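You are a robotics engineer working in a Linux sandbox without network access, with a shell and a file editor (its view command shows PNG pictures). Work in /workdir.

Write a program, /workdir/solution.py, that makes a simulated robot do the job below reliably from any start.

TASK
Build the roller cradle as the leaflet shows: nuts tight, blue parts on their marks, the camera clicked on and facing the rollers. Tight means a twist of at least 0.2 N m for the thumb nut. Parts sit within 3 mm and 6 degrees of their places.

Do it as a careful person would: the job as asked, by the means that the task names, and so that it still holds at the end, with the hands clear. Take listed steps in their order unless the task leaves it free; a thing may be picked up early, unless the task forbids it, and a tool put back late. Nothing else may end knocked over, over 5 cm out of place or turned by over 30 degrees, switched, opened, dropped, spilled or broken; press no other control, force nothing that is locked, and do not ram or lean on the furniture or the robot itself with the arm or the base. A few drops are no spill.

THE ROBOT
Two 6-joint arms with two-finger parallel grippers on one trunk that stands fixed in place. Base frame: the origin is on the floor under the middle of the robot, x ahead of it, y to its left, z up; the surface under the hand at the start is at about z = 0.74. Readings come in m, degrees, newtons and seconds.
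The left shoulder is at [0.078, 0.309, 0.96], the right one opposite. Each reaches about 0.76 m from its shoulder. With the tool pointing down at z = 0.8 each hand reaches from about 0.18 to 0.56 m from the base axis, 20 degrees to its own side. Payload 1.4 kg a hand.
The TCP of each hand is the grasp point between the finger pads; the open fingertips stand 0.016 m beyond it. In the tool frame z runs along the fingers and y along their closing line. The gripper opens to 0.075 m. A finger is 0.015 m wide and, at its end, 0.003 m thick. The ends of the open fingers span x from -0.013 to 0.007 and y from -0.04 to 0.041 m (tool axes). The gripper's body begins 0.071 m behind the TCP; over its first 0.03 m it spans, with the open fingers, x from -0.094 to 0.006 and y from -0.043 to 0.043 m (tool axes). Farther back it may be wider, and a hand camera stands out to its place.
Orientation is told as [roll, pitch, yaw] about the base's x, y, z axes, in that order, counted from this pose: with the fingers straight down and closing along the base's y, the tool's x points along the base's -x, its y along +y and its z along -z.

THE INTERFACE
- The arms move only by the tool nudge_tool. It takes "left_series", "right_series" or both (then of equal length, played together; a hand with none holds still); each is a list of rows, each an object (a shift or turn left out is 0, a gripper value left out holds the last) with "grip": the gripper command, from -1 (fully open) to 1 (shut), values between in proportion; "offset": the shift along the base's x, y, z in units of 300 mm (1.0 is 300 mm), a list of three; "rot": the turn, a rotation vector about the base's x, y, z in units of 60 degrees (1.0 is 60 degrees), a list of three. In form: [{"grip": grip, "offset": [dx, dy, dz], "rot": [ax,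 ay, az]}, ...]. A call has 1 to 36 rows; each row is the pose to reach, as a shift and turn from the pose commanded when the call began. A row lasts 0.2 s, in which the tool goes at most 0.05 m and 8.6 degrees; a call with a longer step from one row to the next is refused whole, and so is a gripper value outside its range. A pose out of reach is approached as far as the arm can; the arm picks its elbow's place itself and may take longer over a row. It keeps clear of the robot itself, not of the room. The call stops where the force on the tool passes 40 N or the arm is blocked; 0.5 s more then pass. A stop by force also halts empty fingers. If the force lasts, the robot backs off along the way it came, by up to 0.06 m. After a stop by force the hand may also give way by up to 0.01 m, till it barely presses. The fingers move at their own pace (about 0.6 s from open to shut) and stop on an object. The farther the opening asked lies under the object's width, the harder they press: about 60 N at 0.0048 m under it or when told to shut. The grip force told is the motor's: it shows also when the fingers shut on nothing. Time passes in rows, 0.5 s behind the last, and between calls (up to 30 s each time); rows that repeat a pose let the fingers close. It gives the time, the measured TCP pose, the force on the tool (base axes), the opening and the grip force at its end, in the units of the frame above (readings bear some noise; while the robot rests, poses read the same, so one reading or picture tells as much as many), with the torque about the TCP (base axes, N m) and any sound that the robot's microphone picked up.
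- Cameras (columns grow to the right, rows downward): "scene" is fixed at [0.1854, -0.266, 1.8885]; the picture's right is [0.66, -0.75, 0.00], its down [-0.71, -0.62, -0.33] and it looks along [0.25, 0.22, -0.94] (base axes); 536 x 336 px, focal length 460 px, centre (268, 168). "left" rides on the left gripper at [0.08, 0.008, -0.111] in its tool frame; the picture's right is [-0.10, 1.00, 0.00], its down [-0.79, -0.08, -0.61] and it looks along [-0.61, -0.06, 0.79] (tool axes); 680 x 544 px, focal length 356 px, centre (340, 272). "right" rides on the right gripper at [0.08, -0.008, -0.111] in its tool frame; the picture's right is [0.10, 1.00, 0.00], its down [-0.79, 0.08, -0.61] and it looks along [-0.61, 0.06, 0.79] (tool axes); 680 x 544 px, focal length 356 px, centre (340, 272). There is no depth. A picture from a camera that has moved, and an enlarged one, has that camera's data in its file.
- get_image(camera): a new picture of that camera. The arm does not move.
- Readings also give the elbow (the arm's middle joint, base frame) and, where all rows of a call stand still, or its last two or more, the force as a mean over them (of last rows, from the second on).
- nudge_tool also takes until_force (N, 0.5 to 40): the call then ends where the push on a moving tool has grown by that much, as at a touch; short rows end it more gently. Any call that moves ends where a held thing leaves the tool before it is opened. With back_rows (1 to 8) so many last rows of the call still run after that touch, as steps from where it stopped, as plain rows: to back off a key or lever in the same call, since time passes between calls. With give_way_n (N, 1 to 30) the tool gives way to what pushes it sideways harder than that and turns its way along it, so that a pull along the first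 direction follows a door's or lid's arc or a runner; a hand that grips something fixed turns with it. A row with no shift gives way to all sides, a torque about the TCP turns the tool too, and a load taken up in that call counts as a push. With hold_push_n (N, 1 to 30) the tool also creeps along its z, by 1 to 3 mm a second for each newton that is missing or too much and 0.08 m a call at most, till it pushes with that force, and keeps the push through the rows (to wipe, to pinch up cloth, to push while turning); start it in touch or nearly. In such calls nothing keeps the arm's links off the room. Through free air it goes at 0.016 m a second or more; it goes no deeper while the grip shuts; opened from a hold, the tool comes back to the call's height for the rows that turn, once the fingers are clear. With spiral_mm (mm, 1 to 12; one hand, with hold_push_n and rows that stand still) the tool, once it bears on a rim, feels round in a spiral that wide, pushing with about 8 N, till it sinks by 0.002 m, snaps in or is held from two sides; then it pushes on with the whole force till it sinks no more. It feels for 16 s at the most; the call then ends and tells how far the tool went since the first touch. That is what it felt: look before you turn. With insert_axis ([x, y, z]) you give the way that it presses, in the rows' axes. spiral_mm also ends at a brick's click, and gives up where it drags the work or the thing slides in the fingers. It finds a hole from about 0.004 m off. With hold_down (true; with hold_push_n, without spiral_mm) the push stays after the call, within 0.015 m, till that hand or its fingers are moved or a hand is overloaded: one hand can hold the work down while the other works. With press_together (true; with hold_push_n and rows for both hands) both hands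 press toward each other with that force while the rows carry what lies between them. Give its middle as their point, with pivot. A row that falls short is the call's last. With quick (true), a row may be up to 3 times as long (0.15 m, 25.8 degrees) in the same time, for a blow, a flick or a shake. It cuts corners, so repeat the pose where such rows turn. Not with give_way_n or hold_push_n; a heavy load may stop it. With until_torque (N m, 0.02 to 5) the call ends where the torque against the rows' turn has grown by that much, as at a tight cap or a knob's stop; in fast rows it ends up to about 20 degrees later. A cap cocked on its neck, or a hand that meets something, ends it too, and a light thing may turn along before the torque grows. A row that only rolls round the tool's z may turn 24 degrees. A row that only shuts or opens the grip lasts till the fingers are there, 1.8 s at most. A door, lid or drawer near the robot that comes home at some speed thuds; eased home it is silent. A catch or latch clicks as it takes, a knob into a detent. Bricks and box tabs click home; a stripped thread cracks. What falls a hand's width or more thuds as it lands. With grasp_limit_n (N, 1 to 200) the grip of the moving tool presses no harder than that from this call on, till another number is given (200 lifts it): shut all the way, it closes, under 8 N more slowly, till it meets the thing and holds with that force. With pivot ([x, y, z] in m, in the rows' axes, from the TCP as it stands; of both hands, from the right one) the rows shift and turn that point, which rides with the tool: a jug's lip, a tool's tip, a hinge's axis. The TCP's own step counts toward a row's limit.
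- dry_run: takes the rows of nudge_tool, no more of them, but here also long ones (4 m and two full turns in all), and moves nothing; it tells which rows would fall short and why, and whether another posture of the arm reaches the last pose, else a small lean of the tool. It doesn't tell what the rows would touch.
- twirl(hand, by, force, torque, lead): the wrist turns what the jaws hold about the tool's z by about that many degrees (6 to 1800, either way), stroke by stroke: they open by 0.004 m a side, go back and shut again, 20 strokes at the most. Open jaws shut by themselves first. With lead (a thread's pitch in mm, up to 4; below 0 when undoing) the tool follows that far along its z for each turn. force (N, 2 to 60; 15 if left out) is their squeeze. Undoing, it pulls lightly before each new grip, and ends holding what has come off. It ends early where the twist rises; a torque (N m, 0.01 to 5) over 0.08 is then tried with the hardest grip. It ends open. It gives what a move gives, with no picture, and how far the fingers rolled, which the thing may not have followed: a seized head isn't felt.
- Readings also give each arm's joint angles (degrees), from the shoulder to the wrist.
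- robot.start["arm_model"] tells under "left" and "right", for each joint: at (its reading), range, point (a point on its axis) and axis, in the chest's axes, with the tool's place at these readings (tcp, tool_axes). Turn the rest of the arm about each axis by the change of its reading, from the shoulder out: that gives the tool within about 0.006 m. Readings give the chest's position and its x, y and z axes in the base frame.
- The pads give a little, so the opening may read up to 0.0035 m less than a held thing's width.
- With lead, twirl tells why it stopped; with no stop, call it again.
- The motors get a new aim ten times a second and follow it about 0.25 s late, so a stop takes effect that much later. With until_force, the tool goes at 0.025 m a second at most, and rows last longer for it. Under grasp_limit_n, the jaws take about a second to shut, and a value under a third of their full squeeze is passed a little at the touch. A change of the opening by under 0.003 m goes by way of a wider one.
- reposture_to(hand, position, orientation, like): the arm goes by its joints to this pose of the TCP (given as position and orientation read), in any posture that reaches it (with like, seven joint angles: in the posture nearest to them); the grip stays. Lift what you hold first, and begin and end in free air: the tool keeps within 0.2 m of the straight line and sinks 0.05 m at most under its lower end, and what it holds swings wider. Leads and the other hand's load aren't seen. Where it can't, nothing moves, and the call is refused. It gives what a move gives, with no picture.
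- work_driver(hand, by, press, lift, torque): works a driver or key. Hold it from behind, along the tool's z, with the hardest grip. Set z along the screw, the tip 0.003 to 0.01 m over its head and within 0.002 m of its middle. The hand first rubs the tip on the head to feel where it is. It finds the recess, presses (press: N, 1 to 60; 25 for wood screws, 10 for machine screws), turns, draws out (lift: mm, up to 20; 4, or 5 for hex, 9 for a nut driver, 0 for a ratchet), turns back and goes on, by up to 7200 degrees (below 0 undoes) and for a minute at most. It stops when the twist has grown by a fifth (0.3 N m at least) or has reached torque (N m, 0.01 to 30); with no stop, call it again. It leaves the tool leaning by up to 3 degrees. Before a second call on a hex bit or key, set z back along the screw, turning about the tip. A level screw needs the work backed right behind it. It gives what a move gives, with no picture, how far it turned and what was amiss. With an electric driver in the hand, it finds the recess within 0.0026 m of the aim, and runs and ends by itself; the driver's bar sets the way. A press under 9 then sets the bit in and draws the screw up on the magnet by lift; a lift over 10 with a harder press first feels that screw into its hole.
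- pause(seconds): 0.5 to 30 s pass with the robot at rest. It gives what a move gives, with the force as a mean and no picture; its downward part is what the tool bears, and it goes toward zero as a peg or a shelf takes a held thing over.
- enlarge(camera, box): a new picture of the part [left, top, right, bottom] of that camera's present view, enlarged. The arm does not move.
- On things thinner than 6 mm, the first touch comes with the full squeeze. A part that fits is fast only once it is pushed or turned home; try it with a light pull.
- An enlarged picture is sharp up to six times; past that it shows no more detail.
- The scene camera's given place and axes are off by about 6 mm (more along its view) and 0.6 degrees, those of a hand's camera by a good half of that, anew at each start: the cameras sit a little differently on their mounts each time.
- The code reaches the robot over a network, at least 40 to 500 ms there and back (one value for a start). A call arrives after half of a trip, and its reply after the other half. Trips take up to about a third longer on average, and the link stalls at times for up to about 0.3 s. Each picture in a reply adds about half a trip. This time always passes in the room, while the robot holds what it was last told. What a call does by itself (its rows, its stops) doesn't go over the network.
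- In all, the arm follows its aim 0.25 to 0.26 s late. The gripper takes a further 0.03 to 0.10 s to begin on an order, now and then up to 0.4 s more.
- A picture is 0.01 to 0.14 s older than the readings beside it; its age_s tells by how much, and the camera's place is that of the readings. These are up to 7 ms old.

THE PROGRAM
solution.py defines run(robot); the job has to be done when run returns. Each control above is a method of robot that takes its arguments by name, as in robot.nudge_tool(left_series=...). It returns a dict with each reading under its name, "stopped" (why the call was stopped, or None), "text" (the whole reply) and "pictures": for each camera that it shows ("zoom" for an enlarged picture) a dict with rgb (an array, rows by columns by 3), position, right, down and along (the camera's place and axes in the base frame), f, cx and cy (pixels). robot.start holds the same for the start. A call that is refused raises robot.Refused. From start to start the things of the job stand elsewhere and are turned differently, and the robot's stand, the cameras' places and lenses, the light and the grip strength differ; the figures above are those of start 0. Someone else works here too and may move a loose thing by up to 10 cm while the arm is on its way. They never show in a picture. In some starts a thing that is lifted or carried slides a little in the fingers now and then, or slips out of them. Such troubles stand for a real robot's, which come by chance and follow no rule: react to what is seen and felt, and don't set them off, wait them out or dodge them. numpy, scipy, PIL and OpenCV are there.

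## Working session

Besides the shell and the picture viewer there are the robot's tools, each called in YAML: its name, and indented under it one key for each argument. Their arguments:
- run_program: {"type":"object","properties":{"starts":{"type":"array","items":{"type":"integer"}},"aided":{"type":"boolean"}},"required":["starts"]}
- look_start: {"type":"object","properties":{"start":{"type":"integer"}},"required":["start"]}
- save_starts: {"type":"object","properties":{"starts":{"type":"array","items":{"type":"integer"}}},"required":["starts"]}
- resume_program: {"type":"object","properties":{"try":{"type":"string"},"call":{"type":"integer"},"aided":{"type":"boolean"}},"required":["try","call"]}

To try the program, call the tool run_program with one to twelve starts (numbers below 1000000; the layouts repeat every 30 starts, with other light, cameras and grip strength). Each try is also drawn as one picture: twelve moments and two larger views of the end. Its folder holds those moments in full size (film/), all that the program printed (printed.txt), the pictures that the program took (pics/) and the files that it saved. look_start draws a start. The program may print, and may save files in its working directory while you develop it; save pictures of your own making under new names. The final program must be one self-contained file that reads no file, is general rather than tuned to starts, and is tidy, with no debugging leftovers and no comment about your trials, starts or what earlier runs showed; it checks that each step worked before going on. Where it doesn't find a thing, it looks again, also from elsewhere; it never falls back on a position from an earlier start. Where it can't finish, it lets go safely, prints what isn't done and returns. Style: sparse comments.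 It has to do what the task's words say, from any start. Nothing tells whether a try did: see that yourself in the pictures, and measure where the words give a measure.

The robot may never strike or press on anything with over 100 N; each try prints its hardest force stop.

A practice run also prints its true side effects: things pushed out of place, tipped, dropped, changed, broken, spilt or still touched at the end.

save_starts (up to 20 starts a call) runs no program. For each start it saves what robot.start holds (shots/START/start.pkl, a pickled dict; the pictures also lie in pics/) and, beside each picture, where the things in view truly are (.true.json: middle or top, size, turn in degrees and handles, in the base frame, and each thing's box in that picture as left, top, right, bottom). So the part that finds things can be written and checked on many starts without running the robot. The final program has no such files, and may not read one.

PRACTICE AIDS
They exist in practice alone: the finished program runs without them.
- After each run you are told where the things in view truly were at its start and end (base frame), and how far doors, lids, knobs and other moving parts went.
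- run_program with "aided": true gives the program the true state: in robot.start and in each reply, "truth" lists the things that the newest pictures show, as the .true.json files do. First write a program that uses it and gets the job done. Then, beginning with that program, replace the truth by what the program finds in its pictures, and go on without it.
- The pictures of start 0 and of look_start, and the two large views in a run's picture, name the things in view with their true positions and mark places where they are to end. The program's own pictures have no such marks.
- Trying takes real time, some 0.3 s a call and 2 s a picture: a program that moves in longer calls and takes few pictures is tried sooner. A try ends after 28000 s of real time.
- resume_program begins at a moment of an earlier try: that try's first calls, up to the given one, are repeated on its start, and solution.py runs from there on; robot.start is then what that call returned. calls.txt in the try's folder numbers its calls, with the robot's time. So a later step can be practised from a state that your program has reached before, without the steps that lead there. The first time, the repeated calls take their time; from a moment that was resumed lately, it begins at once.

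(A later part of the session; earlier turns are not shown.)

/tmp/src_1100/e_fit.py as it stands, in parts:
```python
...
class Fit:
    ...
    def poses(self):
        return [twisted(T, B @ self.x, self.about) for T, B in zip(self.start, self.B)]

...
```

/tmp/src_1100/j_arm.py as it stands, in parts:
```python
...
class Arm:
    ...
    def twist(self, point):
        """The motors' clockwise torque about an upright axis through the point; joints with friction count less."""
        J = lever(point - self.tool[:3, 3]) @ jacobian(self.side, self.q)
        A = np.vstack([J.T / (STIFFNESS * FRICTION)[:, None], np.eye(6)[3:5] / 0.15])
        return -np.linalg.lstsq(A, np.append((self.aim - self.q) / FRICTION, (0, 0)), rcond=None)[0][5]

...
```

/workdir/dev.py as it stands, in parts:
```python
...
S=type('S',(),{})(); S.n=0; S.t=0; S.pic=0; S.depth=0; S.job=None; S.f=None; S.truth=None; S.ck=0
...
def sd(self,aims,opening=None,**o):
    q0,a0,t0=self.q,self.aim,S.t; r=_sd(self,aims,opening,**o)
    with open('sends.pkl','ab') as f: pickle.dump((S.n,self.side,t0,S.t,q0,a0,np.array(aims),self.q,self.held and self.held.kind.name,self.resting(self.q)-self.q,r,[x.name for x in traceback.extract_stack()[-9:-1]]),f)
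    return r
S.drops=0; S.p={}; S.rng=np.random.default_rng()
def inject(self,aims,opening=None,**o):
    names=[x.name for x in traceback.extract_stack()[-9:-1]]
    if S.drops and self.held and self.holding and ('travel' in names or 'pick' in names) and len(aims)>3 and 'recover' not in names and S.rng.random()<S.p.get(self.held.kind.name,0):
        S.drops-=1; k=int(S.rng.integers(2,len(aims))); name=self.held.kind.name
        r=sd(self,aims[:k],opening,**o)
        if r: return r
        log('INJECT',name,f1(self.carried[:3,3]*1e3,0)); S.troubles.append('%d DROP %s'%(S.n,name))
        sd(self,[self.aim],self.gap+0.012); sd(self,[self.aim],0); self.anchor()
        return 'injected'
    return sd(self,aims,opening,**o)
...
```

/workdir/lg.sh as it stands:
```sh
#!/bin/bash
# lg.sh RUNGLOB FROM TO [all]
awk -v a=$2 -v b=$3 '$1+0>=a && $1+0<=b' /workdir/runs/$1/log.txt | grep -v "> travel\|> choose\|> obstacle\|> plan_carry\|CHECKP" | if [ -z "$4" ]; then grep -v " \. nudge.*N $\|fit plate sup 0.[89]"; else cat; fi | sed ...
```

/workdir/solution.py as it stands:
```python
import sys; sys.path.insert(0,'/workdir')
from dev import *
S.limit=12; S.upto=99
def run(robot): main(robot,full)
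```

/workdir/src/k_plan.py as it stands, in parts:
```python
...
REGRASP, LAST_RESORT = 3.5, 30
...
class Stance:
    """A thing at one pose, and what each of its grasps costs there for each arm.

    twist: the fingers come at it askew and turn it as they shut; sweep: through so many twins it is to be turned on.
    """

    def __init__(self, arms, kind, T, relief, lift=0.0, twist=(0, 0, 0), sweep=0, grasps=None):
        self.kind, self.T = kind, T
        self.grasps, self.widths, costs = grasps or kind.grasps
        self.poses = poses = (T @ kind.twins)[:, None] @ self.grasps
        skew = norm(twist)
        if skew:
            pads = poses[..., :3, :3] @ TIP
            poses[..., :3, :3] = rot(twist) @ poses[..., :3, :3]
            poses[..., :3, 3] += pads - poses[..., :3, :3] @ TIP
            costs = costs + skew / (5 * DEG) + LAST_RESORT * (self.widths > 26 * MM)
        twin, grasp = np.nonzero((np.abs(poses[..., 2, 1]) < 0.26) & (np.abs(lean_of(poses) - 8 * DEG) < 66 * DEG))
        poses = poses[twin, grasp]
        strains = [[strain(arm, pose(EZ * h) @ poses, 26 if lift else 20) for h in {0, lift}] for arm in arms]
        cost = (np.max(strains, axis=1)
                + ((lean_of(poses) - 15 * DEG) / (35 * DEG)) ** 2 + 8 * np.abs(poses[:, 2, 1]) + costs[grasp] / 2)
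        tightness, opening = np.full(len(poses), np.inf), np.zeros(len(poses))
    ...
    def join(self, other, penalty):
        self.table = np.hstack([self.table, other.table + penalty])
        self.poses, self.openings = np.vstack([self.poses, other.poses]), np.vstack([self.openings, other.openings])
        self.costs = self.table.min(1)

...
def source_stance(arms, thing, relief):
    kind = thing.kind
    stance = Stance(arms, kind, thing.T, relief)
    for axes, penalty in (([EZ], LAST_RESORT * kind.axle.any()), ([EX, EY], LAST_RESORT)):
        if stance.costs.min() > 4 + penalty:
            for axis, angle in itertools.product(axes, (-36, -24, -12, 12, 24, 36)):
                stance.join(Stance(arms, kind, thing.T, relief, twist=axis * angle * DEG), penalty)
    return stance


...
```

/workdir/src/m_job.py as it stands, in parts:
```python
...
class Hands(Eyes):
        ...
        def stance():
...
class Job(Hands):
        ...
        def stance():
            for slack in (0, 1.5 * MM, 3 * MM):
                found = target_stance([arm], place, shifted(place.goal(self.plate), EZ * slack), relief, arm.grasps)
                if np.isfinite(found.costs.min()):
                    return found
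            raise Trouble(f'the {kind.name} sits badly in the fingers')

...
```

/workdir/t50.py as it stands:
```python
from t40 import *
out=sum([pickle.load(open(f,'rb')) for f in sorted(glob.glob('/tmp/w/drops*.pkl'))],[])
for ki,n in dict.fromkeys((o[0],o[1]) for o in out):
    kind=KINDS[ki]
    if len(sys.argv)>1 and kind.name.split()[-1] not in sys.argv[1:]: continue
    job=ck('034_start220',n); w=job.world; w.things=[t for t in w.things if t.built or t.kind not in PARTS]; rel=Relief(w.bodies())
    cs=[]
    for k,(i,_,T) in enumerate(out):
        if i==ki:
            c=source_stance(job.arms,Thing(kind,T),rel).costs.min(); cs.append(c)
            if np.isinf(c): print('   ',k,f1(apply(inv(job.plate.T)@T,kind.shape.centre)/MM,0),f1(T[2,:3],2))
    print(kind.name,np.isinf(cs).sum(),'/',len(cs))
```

```bash
cd /workdir; ./edit <<'E'
sub('src/k_plan.py',"twist=(0, 0, 0), sweep","twist=(0, 0), sweep",
"rot(twist) @ poses[..., :3, :3]","rot(EZ * twist[0]) @ poses[..., :3, :3] @ rot(EX * twist[1])",
"""    twist: the fingers come at it askew and turn it as they shut; sweep: through so many twins it is to be turned on.""",
"""    twist: the fingers come at it askew by this yaw and roll, and turn it as they shut.
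    sweep: through so many twins it is to be turned on.""",
"""    for axes, penalty in (([EZ], LAST_RESORT * kind.axle.any()), ([EX, EY], LAST_RESORT)):
        if stance.costs.min() > 4 + penalty:
            for axis, angle in itertools.product(axes, (-36, -24, -12, 12, 24, 36)):
                stance.join(Stance(arms, kind, thing.T, relief, twist=axis * angle * DEG), penalty)
""","""    for way, penalty in zip(np.eye(2), (LAST_RESORT * kind.axle.any(), LAST_RESORT)):
        if stance.costs.min() > 4 + penalty:
            for angle in (-36, -24, -12, 12, 24, 36):
                stance.join(Stance(arms, kind, thing.T, relief, twist=way * angle * DEG), penalty)
""")
E
cd /tmp/w; time python3 /workdir/t50.py | grep -v pkl; cd /workdir; cat stub.sh; ./stub.sh 034_start219/ck0195.pkl 9 4; cat solution.py
```

```text
bracket 0 / 40
thumb nut 0 / 40
saddle 0 / 40
    202 [73 30 25] [-0.16 0.31 0.94]
    203 [73 34 20] [-0.96 0.22 -0.20]
roller 2 / 40
    236 [-89 49 36] [-0.34 0.66 -0.67]
end stop 1 / 40
camera post 0 / 40
camera 0 / 40
#!/bin/bash
# stub.sh [checkpoint] [limit] [upto]
ck=${1:+,\'$1\'}
printf "import sys; sys.path.insert(0,'/workdir')\nfrom dev import *\nS.limit=${2:-9}; S.upto=${3:-99}\ndef run(robot): main(robot,full$ck)\n" > /workdir/solution.py
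import sys; sys.path.insert(0,'/workdir')
from dev import *
S.limit=9; S.upto=4
def run(robot): main(robot,full,'034_start219/ck0195.pkl')
real	0m17.284s
user	0m16.968s
sys	0m0.272s
```

resume_program:
  try: "034_start219"
  call: 195

```text
start 219: the program ran to its end; ended at 611 s after 129 calls; force stops 0; side effects: none; picture: runs/035_start219/film.png
truly, at the start (base frame, m): cradle bracket middle [0.518, 0.108, 0.76], turned 178.0 degrees; cradle bracket middle [0.242, 0.069, 0.76], turned 148.0 degrees; cradle bracket middle [0.565, -0.399, 0.76], turned 149.0 degrees; cradle bracket middle [0.269, -0.269, 0.76], turned -118.0 degrees; cradle rail middle [0.501, -0.112, 0.75], turned -80.0 degrees; roller saddle middle [0.417, 0.417, 0.767], turned -108.0 degrees; roller middle [0.24, -0.38, 0.77], turned -91.0 degrees; roller middle [0.29, -0.381, 0.77], turned -91.0 degrees; roller saddle middle [0.609, 0.267, 0.767], turned 152.0 degrees; roller middle [0.34, -0.382, 0.77], turned -91.0 degrees; roller middle [0.39, -0.384, 0.77], turned -91.0 degrees; camera post middle [0.202, -0.033, 0.788], turned 9.0 degrees; thumb nut middle [0.266, 0.004, 0.766], turned 106.0 degrees; thumb nut middle [0.404, 0.032, 0.778], turned -3.0 degrees; thumb nut middle [0.262, 0.133, 0.766], turned 70.0 degrees; thumb nut middle [0.512, 0.159, 0.766], turned 97.0 degrees
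truly, at the end (base frame, m): cradle bracket middle [0.431, -0.005, 0.772], turned -90.0 degrees; cradle bracket middle [0.369, -0.005, 0.772], turned 90.0 degrees; cradle bracket middle [0.431, -0.196, 0.772], turned -90.0 degrees; cradle bracket middle [0.369, -0.195, 0.772], turned 90.0 degrees; cradle rail middle [0.501, -0.112, 0.75], turned -80.0 degrees; roller saddle middle [0.417, 0.417, 0.767], turned -108.0 degrees; roller middle [0.24, -0.38, 0.77], turned -91.0 degrees; roller middle [0.29, -0.381, 0.77], turned -91.0 degrees; roller saddle middle [0.609, 0.267, 0.767], turned 152.0 degrees; roller middle [0.34, -0.382, 0.77], turned -91.0 degrees; roller middle [0.39, -0.384, 0.77], turned -91.0 degrees; end stop middle [0.216, 0.222, 0.79], turned -85.0 degrees; camera post middle [0.202, -0.033, 0.788], turned 9.0 degrees; thumb nut middle [0.266, 0.004, 0.766], turned 106.0 degrees; thumb nut middle [0.366, 0.15, 0.766], turned 39.0 degrees; thumb nut middle [0.262, 0.133, 0.766], turned 70.0 degrees
dev.Enough
[] calls 324 pics 31 t 611 real 369 cpu 67 MB 463
```

```bash
cd /workdir; ./edit <<'E'
sub('dev.py',"('travel' in names or 'pick' in names) and len(aims)>3 and 'recover' not in names and S.rng.random()<S.p.get(self.held.kind.name,0):",
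"('travel' in names or 'pick' in names or 'bring' in names) and len(aims)>3 and 'recover' not in names and S.rng.random()<S.p.get(self.held.kind.name,S.p.get('*',0))*(S.late if 'bring' in names and 'travel' not in names and 'seat' in names else 1):",
"S.drops=0;","S.drops=0; S.late=1;","extract_stack()[-9:-1]]\n    if S.drops","extract_stack()[-14:-1]]\n    if S.drops")
E
python3 lint.py; ./stub.sh "" 14; sed -i "s/^S.limit/S.drops=2; S.late=8; S.p={'*':.02,'bracket':.008,'thumb nut':.008}; S.limit/" solution.py; cat solution.py; ./lg.sh 034_start215 112 156 | cut -c1-170 | grep -v 'fit ' | head -50
```

```text
always given plan_carry place
always given plan_carry goal
always given send opening
unused ['run']
longest [119, 120, 120, 120, 120, 120, 120, 120, 120, 120, 120, 120] over120 0
import sys; sys.path.insert(0,'/workdir')
from dev import *
S.drops=2; S.late=8; S.p={'*':.02,'bracket':.008,'thumb nut':.008}; S.limit=14; S.upto=99
def run(robot): main(robot,full)
 113 180.7 > accept left <bracket [417 -106 772]> <at bracket [95 30]>
 114 180.7 BUILT <at bracket [95 30]> [0.5 0.5 -0.5 -0.0 -0.4 0.2]
 114 180.7 > advance <at bracket [-95 -30]>
 114 180.7 < choose <bracket [275 -265 760]> 
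 114 180.7 < plan_carry <carry right 0.8 w50 o66 lean 15 to [355 83 752]> 
 114 180.7 > pick <bracket [275 -265 760]> <carry right 0.8 w50 o66 lean 15 to [355 83 752]>
 116 189.9 . repos r 0 [97.7 -523.2 1029.7] F [0 1 -1] Tz -0.03 gap 75.0 0N 
 120 197.6 settle 1 [1.7 2.7 -2.3 0.1 -0.1 0.4] -> [0.9 1.8 0.6 0.2 -0.2 0.2] 
 123 200.6 settle 1 [1.9 2.1 -1.2 -0.1 -0.4 0.3] -> [0.4 0.7 0.8 0.1 -0.1 0.1] 
 126 204.3 > seat right <at bracket [-95 -30]>
 126 204.3 > bring right 0.029
 126 204.3 TROUBLE the bracket sits badly in the fingers
 126 204.3 PRINT Trying again: the bracket sits badly in the fingers.
 126 204.3 > recover
 127 206.9 > set_down right
 127 206.9 > bring right 0.015
 131 218.2 > press right
 132 219.7 < press 0.001089 
 132 219.7 > let_go right 0.066
 136 223.4 > inspect
 136 223.4 > hunt
 136 223.4 > scan_at 0.26
 138 228.5 > scan_at 0.26
 140 231.2 > search
 140 231.2 > advance <at bracket [-95 -30]>
 140 231.2 < choose <bracket [345 -262 759]> 
 140 231.2 < plan_carry <carry right 0.8 w50 o66 lean 16 to [355 83 752]> 
 140 231.2 > pick <bracket [345 -262 759]> <carry right 0.8 w50 o66 lean 16 to [355 83 752]>
 144 240.6 settle 1 [2.6 -2.4 -2.1 -0.1 -0.0 -0.3] -> [-0.7 -1.9 0.1 -0.0 0.1 -0.0] 
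 148 244.5 settle 2 [3.0 -0.3 -0.5 0.7 -0.5 -0.0] -> [-0.5 -0.3 -0.4 -0.0 0.2 0.2] 
 151 247.8 > seat right <at bracket [-95 -30]>
 151 247.8 > bring right 0.029
 153 253.5 TROUBLE the bracket sits badly in the fingers
 153 253.5 PRINT Trying again: the bracket sits badly in the fingers.
 153 253.5 > recover
 154 255.8 > set_down right
 154 255.8 > bring right 0.015
```

run_program:
  starts: [221,222,223,224,225,226,227,228,229,230]

```text
start 221: the program ran to its end; ended at 2010 s after 976 calls; force stops 0; side effects: vc rail is still touched; picture: runs/036_start221/film.png
truly, at the start (base frame, m): cradle bracket middle [0.603, 0.26, 0.76], turned -81.0 degrees; cradle bracket middle [0.401, 0.25, 0.76], turned -174.0 degrees; cradle bracket middle [0.507, -0.433, 0.76], turned -82.0 degrees; cradle bracket middle [0.655, -0.361, 0.76], turned 71.0 degrees; cradle rail middle [0.398, -0.036, 0.75], turned -113.0 degrees; roller saddle middle [0.334, 0.315, 0.767], turned -3.0 degrees; roller middle [0.394, -0.275, 0.77], turned -117.0 degrees; roller middle [0.438, -0.298, 0.77], turned -117.0 degrees; roller saddle middle [0.684, 0.331, 0.767], turned -159.0 degrees; roller middle [0.482, -0.321, 0.77], turned -117.0 degrees; roller middle [0.527, -0.344, 0.77], turned -117.0 degrees; end stop middle [0.384, 0.491, 0.79], turned 17.0 degrees; camera post middle [0.653, -0.285, 0.788], turned 58.0 degrees; thumb nut middle [0.547, 0.392, 0.778], turned 73.0 degrees; thumb nut middle [0.401, 0.403, 0.766], turned 51.0 degrees; thumb nut middle [0.559, -0.088, 0.778], turned -54.0 degrees
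truly, at the end (base frame, m): cradle bracket middle [0.581, 0.095, 0.772], turned -90.0 degrees; cradle bracket middle [0.519, 0.095, 0.772], turned 89.0 degrees; cradle bracket middle [0.581, -0.095, 0.772], turned -90.0 degrees; cradle bracket middle [0.519, -0.095, 0.772], turned 91.0 degrees; cradle rail middle [0.554, 0.003, 0.924], turned -90.0 degrees; roller saddle middle [0.334, 0.315, 0.767], turned -3.0 degrees; roller middle [0.394, -0.275, 0.77], turned -117.0 degrees; roller middle [0.438, -0.298, 0.77], turned -117.0 degrees; roller saddle middle [0.684, 0.331, 0.767], turned -159.0 degrees; roller middle [0.482, -0.321, 0.77], turned -117.0 degrees; roller middle [0.527, -0.344, 0.77], turned -117.0 degrees; end stop middle [0.384, 0.491, 0.79], turned 17.0 degrees; camera post middle [0.653, -0.285, 0.788], turned 58.0 degrees; thumb nut middle [0.586, 0.108, 0.783], turned 44.0 degrees; thumb nut middle [0.514, 0.108, 0.783], turned 16.0 degrees; thumb nut middle [0.586, -0.108, 0.783], turned -170.0 degrees
dev.Enough
['192 stopped in row 6 (right hand): the held ', '253 DROP bracket', '974 something is in the way of the rail', '975 there is no free place for the rail', '976 there is no free place for the rail', '976 there is no free place for the rail', '976 there is no free place for the rail', '976 there is no free place for the rail', '976 there is no free place for the rail', '976 there is no free place for the rail', '976 there is no free place for the rail', '976 there is no free place for the rail', '976 there is no free place for the rail', '976 there is no free place for the rail', '976 there is no free place for the rail'] calls 976 pics 167 t 2010 real 2536 cpu 188 MB 495

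start 222: the program ran to its end; ended at 1828 s after 816 calls; force stops 0; side effects: none; picture: runs/036_start222/film.png
truly, at the start (base frame, m): cradle bracket middle [0.493, 0.485, 0.76], turned -9.0 degrees; cradle bracket middle [0.672, 0.1, 0.76], turned -8.0 degrees; cradle bracket middle [0.429, -0.206, 0.76], turned -168.0 degrees; cradle bracket middle [0.53, -0.202, 0.76], turned 166.0 degrees; cradle rail middle [0.409, 0.005, 0.75], turned 82.0 degrees; roller saddle middle [0.38, 0.452, 0.767], turned 152.0 degrees; roller middle [0.432, -0.323, 0.77], turned -120.0 degrees; roller middle [0.476, -0.348, 0.77], turned -120.0 degrees; roller saddle middle [0.667, 0.251, 0.767], turned 93.0 degrees; roller middle [0.519, -0.372, 0.77], turned -120.0 degrees; roller middle [0.563, -0.397, 0.77], turned -120.0 degrees; end stop middle [0.377, 0.258, 0.79], turned -30.0 degrees; camera post middle [0.344, 0.074, 0.788], turned -153.0 degrees; thumb nut middle [0.386, 0.337, 0.766], turned 161.0 degrees; thumb nut middle [0.738, 0.392, 0.766], turned 64.0 degrees; thumb nut middle [0.564, 0.306, 0.766], turned -74.0 degrees
truly, at the end (base frame, m): cradle bracket middle [0.581, 0.145, 0.772], turned -90.0 degrees; cradle bracket middle [0.52, 0.145, 0.772], turned 90.0 degrees; cradle bracket middle [0.58, -0.045, 0.772], turned -90.0 degrees; cradle bracket middle [0.519, -0.045, 0.772], turned 90.0 degrees; cradle rail middle [0.409, 0.005, 0.75], turned 82.0 degrees; roller saddle middle [0.38, 0.452, 0.767], turned 152.0 degrees; roller middle [0.432, -0.323, 0.77], turned -120.0 degrees; roller middle [0.476, -0.348, 0.77], turned -120.0 degrees; roller saddle middle [0.667, 0.251, 0.767], turned 93.0 degrees; roller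 middle [0.519, -0.372, 0.77], turned -120.0 degrees; roller middle [0.563, -0.397, 0.77], turned -120.0 degrees; end stop middle [0.377, 0.258, 0.79], turned -30.0 degrees; camera post middle [0.344, 0.074, 0.788], turned -153.0 degrees; thumb nut middle [0.514, 0.158, 0.783], turned 129.0 degrees; thumb nut middle [0.586, -0.058, 0.783], turned 54.0 degrees; thumb nut middle [0.586, 0.158, 0.783], turned -111.0 degrees
Not in place: thumb nut, rail, saddle, saddle, roller, roller, roller, roller, end stop, camera post, camera.
['695 stopped in row 6 (left hand): the held t', '704 the thumb nut is not where it was', '715 the thumb nut is not where it was', '726 the thumb nut is not where it was', '737 the thumb nut is not where it was', '748 the thumb nut is not where it was', '759 the thumb nut is not where it was', '770 the thumb nut is not where it was', '781 the thumb nut is not where it was', '792 the thumb nut is not where it was', '803 the thumb nut is not where it was', '814 the thumb nut is not where it was'] calls 816 pics 149 t 1828 real 2182 cpu 184 MB 359

start 223: the program ran to its end; ended at 2130 s after 1148 calls; force stops 0; side effects: none; picture: runs/036_start223/film.png
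truly, at the start (base frame, m): cradle bracket middle [0.473, 0.105, 0.76], turned -90.0 degrees; cradle bracket middle [0.295, 0.243, 0.76], turned -49.0 degrees; cradle bracket middle [0.566, -0.291, 0.76], turned -171.0 degrees; cradle bracket middle [0.259, -0.262, 0.76], turned 39.0 degrees; cradle rail middle [0.341, -0.161, 0.75], turned 84.0 degrees; roller saddle middle [0.219, 0.147, 0.767], turned -6.0 degrees; roller middle [0.484, -0.46, 0.77], turned -114.0 degrees; roller middle [0.529, -0.481, 0.77], turned -114.0 degrees; roller saddle middle [0.454, 0.338, 0.767], turned 110.0 degrees; roller middle [0.575, -0.501, 0.77], turned -114.0 degrees; roller middle [0.621, -0.521, 0.77], turned -114.0 degrees; end stop middle [0.538, 0.102, 0.79], turned 110.0 degrees; camera post middle [0.413, -0.433, 0.788], turned -151.0 degrees; thumb nut middle [0.627, 0.096, 0.766], turned -128.0 degrees; thumb nut middle [0.283, 0.149, 0.766], turned 115.0 degrees; thumb nut middle [0.404, 0.094, 0.766], turned -15.0 degrees
truly, at the end (base frame, m): cradle bracket middle [0.481, -0.055, 0.772], turned -90.0 degrees; cradle bracket middle [0.419, -0.245, 0.772], turned 90.0 degrees; cradle bracket middle [0.481, -0.245, 0.772], turned -90.0 degrees; cradle bracket middle [0.419, -0.055, 0.772], turned 90.0 degrees; cradle rail middle [0.45, -0.15, 0.762], turned 90.0 degrees; roller saddle middle [0.45, -0.193, 0.78], turned -90.0 degrees; roller middle [0.472, -0.107, 0.802], turned -90.0 degrees; roller middle [0.427, -0.107, 0.802], turned -90.0 degrees; roller saddle middle [0.45, -0.108, 0.78], turned 90.0 degrees; roller middle [0.473, -0.193, 0.802], turned -90.0 degrees; roller middle [0.427, -0.192, 0.802], turned -90.0 degrees; end stop middle [0.449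, -0.012, 0.803], turned -90.0 degrees; camera post middle [0.45, -0.288, 0.801], turned -90.0 degrees; thumb nut middle [0.414, -0.042, 0.783], turned -96.0 degrees; thumb nut middle [0.486, -0.042, 0.783], turned 66.0 degrees; thumb nut middle [0.414, -0.258, 0.783], turned -34.0 degrees
The cradle is built.
['135 DROP bracket', '202 DROP bracket', '218 the bracket lies the other way round'] calls 1148 pics 243 t 2130 real 2858 cpu 223 MB 467

start 224: the program ran to its end; ended at 2089 s after 1193 calls; force stops 0; side effects: none; picture: runs/036_start224/film.png
truly, at the start (base frame, m): cradle bracket middle [0.601, 0.039, 0.76], turned -51.0 degrees; cradle bracket middle [0.517, 0.149, 0.76], turned 40.0 degrees; cradle bracket middle [0.695, -0.387, 0.76], turned 36.0 degrees; cradle bracket middle [0.513, -0.571, 0.76], turned 142.0 degrees; cradle rail middle [0.378, -0.294, 0.75], turned 121.0 degrees; roller saddle middle [0.398, 0.287, 0.767], turned -90.0 degrees; roller middle [0.444, -0.486, 0.77], turned -90.0 degrees; roller middle [0.494, -0.485, 0.77], turned -90.0 degrees; roller saddle middle [0.303, 0.187, 0.767], turned -6.0 degrees; roller middle [0.544, -0.485, 0.77], turned -90.0 degrees; roller middle [0.594, -0.484, 0.77], turned -90.0 degrees; end stop middle [0.317, -0.105, 0.79], turned 34.0 degrees; camera post middle [0.698, -0.533, 0.788], turned -40.0 degrees; thumb nut middle [0.385, 0.155, 0.766], turned 94.0 degrees; thumb nut middle [0.479, -0.03, 0.778], turned 108.0 degrees; thumb nut middle [0.628, 0.375, 0.766], turned -112.0 degrees
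truly, at the end (base frame, m): cradle bracket middle [0.531, -0.005, 0.772], turned -91.0 degrees; cradle bracket middle [0.469, -0.005, 0.772], turned 89.0 degrees; cradle bracket middle [0.469, -0.195, 0.772], turned 90.0 degrees; cradle bracket middle [0.53, -0.195, 0.772], turned -90.0 degrees; cradle rail middle [0.5, -0.101, 0.762], turned -90.0 degrees; roller saddle middle [0.5, -0.059, 0.78], turned -90.0 degrees; roller middle [0.477, -0.058, 0.802], turned -90.0 degrees; roller middle [0.476, -0.142, 0.802], turned -90.0 degrees; roller saddle middle [0.5, -0.142, 0.78], turned -90.0 degrees; roller middle [0.523, -0.142, 0.802], turned -90.0 degrees; roller middle [0.523, -0.058, 0.802], turned -90.0 degrees; end stop middle [0.5, 0.039, 0.803], turned -90.0 degrees; camera post middle [0.5, -0.239, 0.801], turned 89.0 degrees; thumb nut middle [0.464, -0.208, 0.783], turned 54.0 degrees; thumb nut middle [0.536, -0.208, 0.783], turned -33.0 degrees; thumb nut middle [0.464, 0.008, 0.783], turned -109.0 degrees
The cradle is built.
['157 DROP bracket', '1052 DROP end stop'] calls 1193 pics 241 t 2089 real 2767 cpu 151 MB 492

start 225: the program ran to its end; ended at 1082 s after 475 calls; force stops 0; side effects: none; picture: runs/036_start225/film.png
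truly, at the start (base frame, m): cradle bracket middle [0.385, 0.341, 0.76], turned -97.0 degrees; cradle bracket middle [0.529, 0.17, 0.76], turned -146.0 degrees; cradle bracket middle [0.618, -0.272, 0.76], turned -155.0 degrees; cradle bracket middle [0.496, -0.324, 0.76], turned -104.0 degrees; cradle rail middle [0.628, -0.019, 0.75], turned -86.0 degrees; roller saddle middle [0.526, 0.432, 0.767], turned -169.0 degrees; roller middle [0.446, -0.441, 0.77], turned -85.0 degrees; roller middle [0.496, -0.437, 0.77], turned -85.0 degrees; roller saddle middle [0.685, 0.302, 0.767], turned -36.0 degrees; roller middle [0.546, -0.432, 0.77], turned -85.0 degrees; roller middle [0.595, -0.428, 0.77], turned -85.0 degrees; end stop middle [0.408, 0.256, 0.79], turned -110.0 degrees; camera post middle [0.317, -0.32, 0.788], turned 36.0 degrees; thumb nut middle [0.454, 0.304, 0.766], turned -93.0 degrees; thumb nut middle [0.423, 0.101, 0.766], turned -33.0 degrees; thumb nut middle [0.622, 0.221, 0.766], turned -138.0 degrees
truly, at the end (base frame, m): cradle bracket middle [0.531, 0.045, 0.772], turned -90.0 degrees; cradle bracket middle [0.469, 0.045, 0.772], turned 90.0 degrees; cradle bracket middle [0.531, -0.145, 0.772], turned -90.0 degrees; cradle bracket middle [0.469, -0.145, 0.772], turned 90.0 degrees; cradle rail middle [0.628, -0.019, 0.75], turned -86.0 degrees; roller saddle middle [0.526, 0.432, 0.767], turned -169.0 degrees; roller middle [0.446, -0.441, 0.77], turned -85.0 degrees; roller middle [0.496, -0.437, 0.77], turned -85.0 degrees; roller saddle middle [0.685, 0.302, 0.767], turned -36.0 degrees; roller middle [0.546, -0.432, 0.77], turned -85.0 degrees; roller middle [0.595, -0.428, 0.77], turned -85.0 degrees; end stop middle [0.408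, 0.256, 0.79], turned -110.0 degrees; camera post middle [0.317, -0.32, 0.788], turned 36.0 degrees; thumb nut middle [0.454, 0.304, 0.766], turned -93.0 degrees; thumb nut middle [0.423, 0.101, 0.766], turned -33.0 degrees; thumb nut middle [0.536, 0.058, 0.783], turned -119.0 degrees
Not in place: thumb nut, thumb nut, thumb nut, rail, saddle, saddle, roller, roller, roller, roller, end stop, camera post, camera.
['392 DROP thumb nut', '402 the thumb nut is not where it was', '407 the thumb nut is not where it was', '412 the thumb nut is not where it was', '417 the thumb nut is not where it was', '424 the thumb nut is not where it was', '431 the thumb nut is not where it was', '436 the thumb nut is not where it was', '441 the thumb nut is not where it was', '446 the thumb nut is not where it was', '461 the thumb nut is not gripped', '473 the thumb nut is not gripped'] calls 475 pics 105 t 1082 real 1319 cpu 140 MB 415

start 226: the program ran to its end; ended at 2131 s after 1241 calls; force stops 0; side effects: none; picture: runs/036_start226/film.png
truly, at the start (base frame, m): cradle bracket middle [0.343, 0.342, 0.76], turned -120.0 degrees; cradle bracket middle [0.61, 0.046, 0.76], turned -168.0 degrees; cradle bracket middle [0.704, -0.505, 0.76], turned 33.0 degrees; cradle bracket middle [0.556, -0.337, 0.76], turned 156.0 degrees; cradle rail middle [0.354, -0.055, 0.75], turned 63.0 degrees; roller saddle middle [0.6, -0.042, 0.767], turned 102.0 degrees; roller middle [0.411, -0.478, 0.77], turned -95.0 degrees; roller middle [0.461, -0.482, 0.77], turned -95.0 degrees; roller saddle middle [0.425, 0.365, 0.767], turned 44.0 degrees; roller middle [0.511, -0.487, 0.77], turned -95.0 degrees; roller middle [0.56, -0.491, 0.77], turned -95.0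 degrees; end stop middle [0.4, 0.265, 0.79], turned -135.0 degrees; camera post middle [0.355, -0.29, 0.788], turned 92.0 degrees; thumb nut middle [0.281, 0.239, 0.766], turned 136.0 degrees; thumb nut middle [0.649, 0.365, 0.766], turned 134.0 degrees; thumb nut middle [0.646, 0.26, 0.766], turned -66.0 degrees
truly, at the end (base frame, m): cradle bracket middle [0.531, -0.005, 0.772], turned -90.0 degrees; cradle bracket middle [0.469, -0.005, 0.772], turned 90.0 degrees; cradle bracket middle [0.47, -0.195, 0.772], turned 91.0 degrees; cradle bracket middle [0.531, -0.195, 0.772], turned -90.0 degrees; cradle rail middle [0.5, -0.101, 0.762], turned -90.0 degrees; roller saddle middle [0.5, -0.142, 0.78], turned 90.0 degrees; roller middle [0.476, -0.142, 0.802], turned -90.0 degrees; roller middle [0.522, -0.142, 0.802], turned -91.0 degrees; roller saddle middle [0.5, -0.058, 0.78], turned 90.0 degrees; roller middle [0.477, -0.058, 0.802], turned -90.0 degrees; roller middle [0.523, -0.058, 0.802], turned -90.0 degrees; end stop middle [0.5, 0.038, 0.803], turned -90.0 degrees; camera post middle [0.5, -0.239, 0.801], turned 90.0 degrees; thumb nut middle [0.536, -0.208, 0.783], turned 74.0 degrees; thumb nut middle [0.464, -0.208, 0.783], turned -33.0 degrees; thumb nut middle [0.536, 0.008, 0.783], turned -100.0 degrees
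The cradle is built.
['688 DROP thumb nut'] calls 1241 pics 231 t 2131 real 2832 cpu 139 MB 400

start 227: the program ran to its end; ended at 1924 s after 1167 calls; force stops 0; side effects: none; picture: runs/036_start227/film.png
truly, at the start (base frame, m): cradle bracket middle [0.258, 0.073, 0.76], turned -170.0 degrees; cradle bracket middle [0.53, 0.449, 0.76], turned 109.0 degrees; cradle bracket middle [0.436, -0.285, 0.76], turned -36.0 degrees; cradle bracket middle [0.338, -0.275, 0.76], turned -125.0 degrees; cradle rail middle [0.334, -0.041, 0.75], turned -83.0 degrees; roller saddle middle [0.392, 0.296, 0.767], turned 43.0 degrees; roller middle [0.494, -0.452, 0.77], turned -80.0 degrees; roller middle [0.543, -0.443, 0.77], turned -80.0 degrees; roller saddle middle [0.262, 0.274, 0.767], turned 61.0 degrees; roller middle [0.593, -0.434, 0.77], turned -80.0 degrees; roller middle [0.642, -0.425, 0.77], turned -80.0 degrees; end stop middle [0.318, 0.172, 0.79], turned -8.0 degrees; camera post middle [0.27, -0.264, 0.788], turned 7.0 degrees; thumb nut middle [0.382, 0.18, 0.766], turned 176.0 degrees; thumb nut middle [0.476, 0.042, 0.778], turned -127.0 degrees; thumb nut middle [0.444, -0.075, 0.778], turned -139.0 degrees
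truly, at the end (base frame, m): cradle bracket middle [0.481, 0.045, 0.772], turned -90.0 degrees; cradle bracket middle [0.42, 0.045, 0.772], turned 91.0 degrees; cradle bracket middle [0.42, -0.145, 0.772], turned 90.0 degrees; cradle bracket middle [0.481, -0.145, 0.772], turned -90.0 degrees; cradle rail middle [0.45, -0.051, 0.762], turned -90.0 degrees; roller saddle middle [0.45, -0.008, 0.78], turned 90.0 degrees; roller middle [0.427, -0.008, 0.802], turned -90.0 degrees; roller middle [0.473, -0.009, 0.802], turned -90.0 degrees; roller saddle middle [0.45, -0.092, 0.78], turned -90.0 degrees; roller middle [0.473, -0.092, 0.802], turned -91.0 degrees; roller middle [0.426, -0.092, 0.802], turned -90.0 degrees; end stop middle [0.45, 0.088, 0.803], turned -90.0 degrees; camera post middle [0.45, -0.189, 0.801], turned -90.0 degrees; thumb nut middle [0.486, 0.058, 0.783], turned -146.0 degrees; thumb nut middle [0.414, 0.058, 0.783], turned -66.0 degrees; thumb nut middle [0.414, -0.158, 0.783], turned 83.0 degrees
The cradle is built.
['107 the bracket is not where it was', '483 DROP thumb nut', '787 DROP saddle', '1101 the camera needs another grasp'] calls 1167 pics 241 t 1924 real 2546 cpu 127 MB 407

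start 228: the program ran to its end; ended at 4662 s after 1648 calls; force stops 0; side effects: none; picture: runs/036_start228/film.png
truly, at the start (base frame, m): cradle bracket middle [0.63, 0.069, 0.76], turned -15.0 degrees; cradle bracket middle [0.525, 0.36, 0.76], turned -86.0 degrees; cradle bracket middle [0.632, -0.329, 0.76], turned -86.0 degrees; cradle bracket middle [0.754, -0.429, 0.76], turned -139.0 degrees; cradle rail middle [0.276, -0.103, 0.75], turned -95.0 degrees; roller saddle middle [0.401, -0.136, 0.767], turned 7.0 degrees; roller middle [0.394, -0.448, 0.77], turned -76.0 degrees; roller middle [0.443, -0.436, 0.77], turned -76.0 degrees; roller saddle middle [0.373, 0.215, 0.767], turned -74.0 degrees; roller middle [0.491, -0.423, 0.77], turned -76.0 degrees; roller middle [0.539, -0.411, 0.77], turned -76.0 degrees; end stop middle [0.354, 0.056, 0.79], turned 144.0 degrees; camera post middle [0.397, -0.324, 0.788], turned 88.0 degrees; thumb nut middle [0.58, 0.31, 0.766], turned 76.0 degrees; thumb nut middle [0.395, 0.065, 0.766], turned 107.0 degrees; thumb nut middle [0.348, -0.016, 0.766], turned 103.0 degrees
truly, at the end (base frame, m): cradle bracket middle [0.531, -0.055, 0.772], turned -90.0 degrees; cradle bracket middle [0.47, -0.055, 0.772], turned 89.0 degrees; cradle bracket middle [0.531, -0.245, 0.772], turned -89.0 degrees; cradle bracket middle [0.469, -0.245, 0.772], turned 90.0 degrees; cradle rail middle [0.497, -0.148, 0.794], turned 90.0 degrees; roller saddle middle [0.401, -0.136, 0.767], turned 7.0 degrees; roller middle [0.394, -0.448, 0.77], turned -76.0 degrees; roller middle [0.443, -0.436, 0.77], turned -76.0 degrees; roller saddle middle [0.373, 0.215, 0.767], turned -74.0 degrees;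 roller middle [0.491, -0.423, 0.77], turned -76.0 degrees; roller middle [0.539, -0.411, 0.77], turned -76.0 degrees; end stop middle [0.354, 0.056, 0.79], turned 144.0 degrees; camera post middle [0.397, -0.324, 0.788], turned 88.0 degrees; thumb nut middle [0.464, -0.042, 0.783], turned -57.0 degrees; thumb nut middle [0.536, -0.258, 0.783], turned 59.0 degrees; thumb nut middle [0.536, -0.042, 0.783], turned 66.0 degrees
Not in place: rail, saddle, saddle, roller, roller, roller, roller, end stop, camera post, camera.
['236 the thumb nut is not where it was', '846 DROP rail', '915 no loose rail is found', '987 no loose rail is found', '1056 no loose rail is found', '1126 no loose rail is found', '1222 no loose rail is found', '1302 no loose rail is found', '1380 no loose rail is found', '1460 no loose rail is found', '1474 no loose rail is found', '1557 no loose rail is found', '1646 no loose rail is found'] calls 1648 pics 520 t 4662 real 6615 cpu 1748 MB 540

start 229: the program ran to its end; ended at 2205 s after 1196 calls; force stops 0; side effects: none; picture: runs/036_start229/film.png
truly, at the start (base frame, m): cradle bracket middle [0.413, 0.339, 0.76], turned -108.0 degrees; cradle bracket middle [0.288, 0.241, 0.76], turned 122.0 degrees; cradle bracket middle [0.354, -0.462, 0.76], turned 91.0 degrees; cradle bracket middle [0.519, -0.231, 0.76], turned 119.0 degrees; cradle rail middle [0.302, -0.038, 0.75], turned -116.0 degrees; roller saddle middle [0.612, 0.259, 0.767], turned -52.0 degrees; roller middle [0.455, -0.428, 0.77], turned -75.0 degrees; roller middle [0.503, -0.415, 0.77], turned -75.0 degrees; roller saddle middle [0.292, 0.464, 0.767], turned 26.0 degrees; roller middle [0.552, -0.402, 0.77], turned -75.0 degrees; roller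 middle [0.6, -0.389, 0.77], turned -75.0 degrees; end stop middle [0.469, 0.232, 0.79], turned -91.0 degrees; camera post middle [0.405, -0.22, 0.788], turned 155.0 degrees; thumb nut middle [0.214, 0.254, 0.766], turned 14.0 degrees; thumb nut middle [0.336, 0.367, 0.766], turned 56.0 degrees; thumb nut middle [0.425, 0.091, 0.778], turned 76.0 degrees
truly, at the end (base frame, m): cradle bracket middle [0.48, 0.095, 0.772], turned -90.0 degrees; cradle bracket middle [0.419, 0.095, 0.772], turned 90.0 degrees; cradle bracket middle [0.48, -0.095, 0.772], turned -90.0 degrees; cradle bracket middle [0.419, -0.095, 0.772], turned 89.0 degrees; cradle rail middle [0.45, 0.001, 0.762], turned -90.0 degrees; roller saddle middle [0.449, -0.043, 0.78], turned -90.0 degrees; roller middle [0.427, -0.042, 0.802], turned -90.0 degrees; roller middle [0.472, -0.043, 0.802], turned -90.0 degrees; roller saddle middle [0.45, 0.042, 0.78], turned 90.0 degrees; roller middle [0.427, 0.042, 0.802], turned -90.0 degrees; roller middle [0.472, 0.042, 0.802], turned -90.0 degrees; end stop middle [0.449, 0.138, 0.803], turned -90.0 degrees; camera post middle [0.45, -0.138, 0.801], turned -90.0 degrees; thumb nut middle [0.414, -0.108, 0.783], turned -120.0 degrees; thumb nut middle [0.486, 0.108, 0.783], turned 74.0 degrees; thumb nut middle [0.414, 0.108, 0.783], turned 71.0 degrees
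The cradle is built.
['377 DROP thumb nut', '389 the thumb nut is not where it was', '507 the thumb nut is not where it was'] calls 1196 pics 243 t 2204 real 2836 cpu 146 MB 356

start 230: the program ran to its end; ended at 2538 s after 1466 calls; force stops 0; side effects: none; picture: runs/036_start230/film.png
truly, at the start (base frame, m): cradle bracket middle [0.592, 0.219, 0.76], turned -9.0 degrees; cradle bracket middle [0.384, 0.023, 0.76], turned 109.0 degrees; cradle bracket middle [0.454, -0.279, 0.76], turned -179.0 degrees; cradle bracket middle [0.684, 0.042, 0.76], turned 41.0 degrees; cradle rail middle [0.45, -0.027, 0.75], turned 94.0 degrees; roller saddle middle [0.773, 0.201, 0.767], turned 11.0 degrees; roller middle [0.495, -0.381, 0.77], turned -88.0 degrees; roller middle [0.545, -0.379, 0.77], turned -88.0 degrees; roller saddle middle [0.488, 0.373, 0.767], turned -179.0 degrees; roller middle [0.595, -0.377, 0.77], turned -88.0 degrees; roller middle [0.645, -0.375, 0.77], turned -88.0 degrees; end stop middle [0.363, 0.278, 0.79], turned 167.0 degrees; camera post middle [0.543, -0.462, 0.788], turned 51.0 degrees; thumb nut middle [0.484, 0.195, 0.766], turned 174.0 degrees; thumb nut middle [0.478, 0.272, 0.766], turned -98.0 degrees; thumb nut middle [0.408, 0.391, 0.766], turned -136.0 degrees
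truly, at the end (base frame, m): cradle bracket middle [0.58, 0.095, 0.772], turned -90.0 degrees; cradle bracket middle [0.519, 0.095, 0.772], turned 90.0 degrees; cradle bracket middle [0.581, -0.095, 0.772], turned -90.0 degrees; cradle bracket middle [0.52, -0.095, 0.772], turned 91.0 degrees; cradle rail middle [0.55, 0.001, 0.762], turned 90.0 degrees; roller saddle middle [0.55, -0.042, 0.78], turned 91.0 degrees; roller middle [0.527, -0.043, 0.802], turned -89.0 degrees; roller middle [0.572, 0.043, 0.802], turned -90.0 degrees; roller saddle middle [0.549, 0.043, 0.78], turned 90.0 degrees; roller middle [0.526, 0.042, 0.802], turned -90.0 degrees; roller middle [0.573, -0.042, 0.802], turned -89.0 degrees; end stop middle [0.549, 0.138, 0.803], turned -90.0 degrees; camera post middle [0.55, -0.139, 0.801], turned 90.0 degrees; thumb nut middle [0.514, -0.108, 0.783], turned 157.0 degrees; thumb nut middle [0.586, 0.108, 0.783], turned -118.0 degrees; thumb nut middle [0.514, 0.108, 0.783], turned 159.0 degrees
The cradle is built.
['175 DROP bracket', '849 DROP rail', '872 no free way for the hand', '1111 the saddle is not gripped', '1114 the saddle is not where it was'] calls 1466 pics 305 t 2538 real 3761 cpu 209 MB 491
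```

```bash
cd /workdir; ./lg.sh 036_start221 945 976 all | cut -c1-170 | head -80
```

```text
 945 1976.1 . nudge l 9 [551.0 26.5 801.4] F [6 -2 7] Tz -0.64 gap 19.6 54N 
 945 1976.1 < press 0.0041 
 946 1976.1 fit plate sup 0.80 seen 46 d [-0.2 1.4 -1.9 0.3 0.1 0.2] x2 19
 946 1976.1 fit rail sup 0.85 seen 16 d [0.5 0.1 -0.2 0.2 -0.5 0.1] x2 0
 946 1976.1 > align left 0.017 1
 947 1976.1 fit plate sup 0.84 seen 40 d [0.0 0.3 0.2 -0.1 0.0 0.0] x2 16
 947 1976.1 fit rail sup 0.00 seen 0 d [0.0 0.0 0.0 0.0 0.0 0.0] x2 0
 947 1976.1 fit rail sup 0.00 seen 0 d [0.0 0.0 0.0 0.0 0.0 0.0] x2 0
 947 1976.1 fit rail sup 0.46 seen 57 d [-1.2 1.8 -1.3 2.0 1.7 -0.0] x2 2
 947 1976.1 fit rail sup 0.41 seen 41 d [-1.0 0.2 7.7 1.6 -0.2 -2.1] x2 7
 947 1976.1 fit rail sup 0.68 seen 13 d [0.6 10.9 -2.6 11.7 -0.3 1.0] x2 2
 947 1976.1 fit rail sup 0.23 seen 35 d [-0.1 0.8 13.1 4.8 -0.4 -1.6] x2 19
 948 1978.9 . nudge l 5 [549.0 31.1 830.7] F [-4 1 -2] Tz 0.11 gap 19.6 54N 
 949 1980.4 . nudge l 3 [548.2 28.9 835.4] F [4 1 -3] Tz 0.21 gap 19.6 54N 
 950 1981.6 . nudge l 3 [547.7 26.5 837.4] F [-1 -0 -3] Tz 0.15 gap 19.6 54N 
 951 1982.9 . nudge l 3 [548.5 27.3 837.7] F [-0 0 -2] Tz 0.15 gap 19.6 54N 
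 952 1983.8 . repos l 0 [548.7 28.2 835.0] F [-0 1 -0] Tz -0.07 gap 19.6 54N 
 953 1985.0 . nudge l 3 [549.7 27.2 836.2] F [-3 1 -2] Tz 0.05 gap 19.6 54N 
 954 1986.3 . nudge l 3 [549.1 27.3 835.6] F [-1 0 -1] Tz 0.07 gap 19.6 54N 
 955 1987.6 . nudge l 3 [549.1 26.5 835.8] F [2 0 -2] Tz 0.07 gap 19.6 54N 
 956 1988.8 . nudge l 3 [549.1 26.5 835.7] F [0 0 -2] Tz 0.06 gap 19.6 54N 
 956 1988.8 settle 9 [-2.6 -15.0 36.2 -11.8 0.0 -1.0] -> [4.5 -0.6 1.0 -0.2 -3.8 2.0] FAIL
 957 1988.8 fit plate sup 0.86 seen 37 d [-0.6 -0.3 0.2 -0.0 0.0 -0.1] x2 6
 957 1988.8 fit rail sup 0.77 seen 43 d [-2.1 -1.7 0.1 -1.9 1.0 -0.6] x2 4
 958 1990.5 . nudge l 3 [550.3 26.6 831.9] F [-1 0 -2] Tz -0.02 gap 19.6 54N 
 959 1991.7 . nudge l 3 [550.6 25.7 831.0] F [1 0 -2] Tz 0.03 gap 19.6 54N 
 960 1992.8 . nudge l 2 [551.3 25.0 833.6] F [3 -2 -2] Tz 0.06 gap 19.6 54N 
 961 1993.8 . nudge l 2 [550.6 24.7 834.2] F [2 -0 -2] Tz 0.01 gap 19.6 54N 
 962 1994.9 . nudge l 2 [550.8 24.9 834.3] F [1 0 -2] Tz 0.07 gap 19.6 54N 
 963 1996.0 . nudge l 2 [551.4 25.7 834.3] F [-1 -0 -2] Tz 0.10 gap 19.6 54N 
 964 1997.0 . nudge l 2 [551.6 25.4 834.6] F [-1 0 -1] Tz 0.08 gap 19.6 54N 
 964 1997.0 settle 7 [6.0 1.0 1.0 1.7 -4.7 2.5] -> [2.1 -0.7 3.4 -0.0 -4.3 0.9] 
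 965 1997.0 fit plate sup 0.79 seen 41 d [1.0 0.5 -0.3 0.1 -0.1 0.1] x2 17
 965 1997.0 fit rail sup 0.79 seen 43 d [-0.1 0.9 -0.9 0.8 -0.4 -0.1] x2 1
 966 1998.6 . nudge l 2 [551.7 25.3 836.5] F [1 0 -1] Tz 0.09 gap 19.6 54N 
 967 1999.6 . nudge l 2 [551.2 23.5 836.9] F [2 -0 -1] Tz 0.04 gap 19.6 54N 
 968 2000.7 . nudge l 2 [552.2 24.3 837.0] F [1 0 -2] Tz 0.10 gap 19.6 53N 
 969 2001.8 . nudge l 2 [552.1 24.3 836.7] F [2 0 -2] Tz 0.06 gap 19.6 54N 
 969 2001.8 settle 4 [3.3 -1.2 3.9 -0.8 -4.0 1.1] -> [3.0 0.1 1.5 -0.5 -4.3 0.9] 
 970 2001.8 fit rail sup 0.77 seen 39 d [0.0 -1.4 1.1 -1.4 -0.2 0.1] x2 0
 971 2003.4 . nudge l 3 [551.3 24.7 834.6] F [-2 0 -2] Tz 0.01 gap 19.6 54N 
 972 2004.4 . nudge l 2 [552.1 25.1 834.8] F [-4 1 -2] Tz 0.05 gap 19.6 54N 
 973 2005.5 . nudge l 2 [552.0 25.1 834.4] F [5 -1 -4] Tz -0.02 gap 19.6 54N 
 973 2005.5 settle 3 [3.0 1.7 0.5 0.9 -4.2 0.9] -> [2.4 0.0 3.3 0.4 -3.8 0.4] 
 974 2005.5 fit rail sup 0.46 seen 78 d [0.0 -0.1 -0.1 -0.1 0.1 0.0] x2 0
 974 2005.5 fit rail sup 0.46 seen 78 d [0.0 -0.3 -0.1 -0.1 0.1 0.0] x2 0
 974 2005.5 fit rail sup 0.51 seen 55 d [0.2 -3.5 21.3 -5.4 -0.6 0.1] x2 19
 974 2005.5 fit rail sup 0.43 seen 98 d [-1.1 -19.8 13.5 -19.6 0.8 0.6] x2 9
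 974 2005.5 fit rail sup 0.41 seen 37 d [3.2 -26.7 11.3 -19.0 -2.2 -0.5] x2 8
 974 2005.5 fit rail sup 0.37 seen 42 d [1.1 -35.5 9.8 -23.0 -0.8 -0.3] x2 5
 974 2005.5 TROUBLE something is in the way of the rail
 974 2005.5 PRINT Trying again: something is in the way of the rail.
 974 2005.5 > recover
 975 2008.2 . nudge l 7 [553.6 25.5 881.2] F [4 0 -2] Tz -0.04 gap 19.6 53N 
 975 2008.2 > set_down left
 975 2008.2 > bring left 0.015
 975 2008.2 TROUBLE there is no free place for the rail
 975 2008.2 PRINT Trying again: there is no free place for the rail.
 975 2008.2 > recover
 976 2010.4 . nudge l 7 [555.3 24.4 928.4] F [7 0 -2] Tz -0.02 gap 19.6 54N 
 976 2010.4 > set_down left
 976 2010.4 > bring left 0.015
 976 2010.4 TROUBLE there is no free place for the rail
 976 2010.4 PRINT Trying again: there is no free place for the rail.
 976 2010.4 > recover
 976 2010.4 > set_down left
 976 2010.4 > bring left 0.015
 976 2010.4 TROUBLE there is no free place for the rail
 976 2010.4 PRINT Trying again: there is no free place for the rail.
 976 2010.4 > recover
 976 2010.4 > set_down left
 976 2010.4 > bring left 0.015
 976 2010.4 TROUBLE there is no free place for the rail
 976 2010.4 PRINT Trying again: there is no free place for the rail.
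 976 2010.4 > recover
 976 2010.4 > set_down left
 976 2010.4 > bring left 0.015
 976 2010.4 TROUBLE there is no free place for the rail
 976 2010.4 PRINT Trying again: there is no free place for the rail.
 976 2010.4 > recover
```

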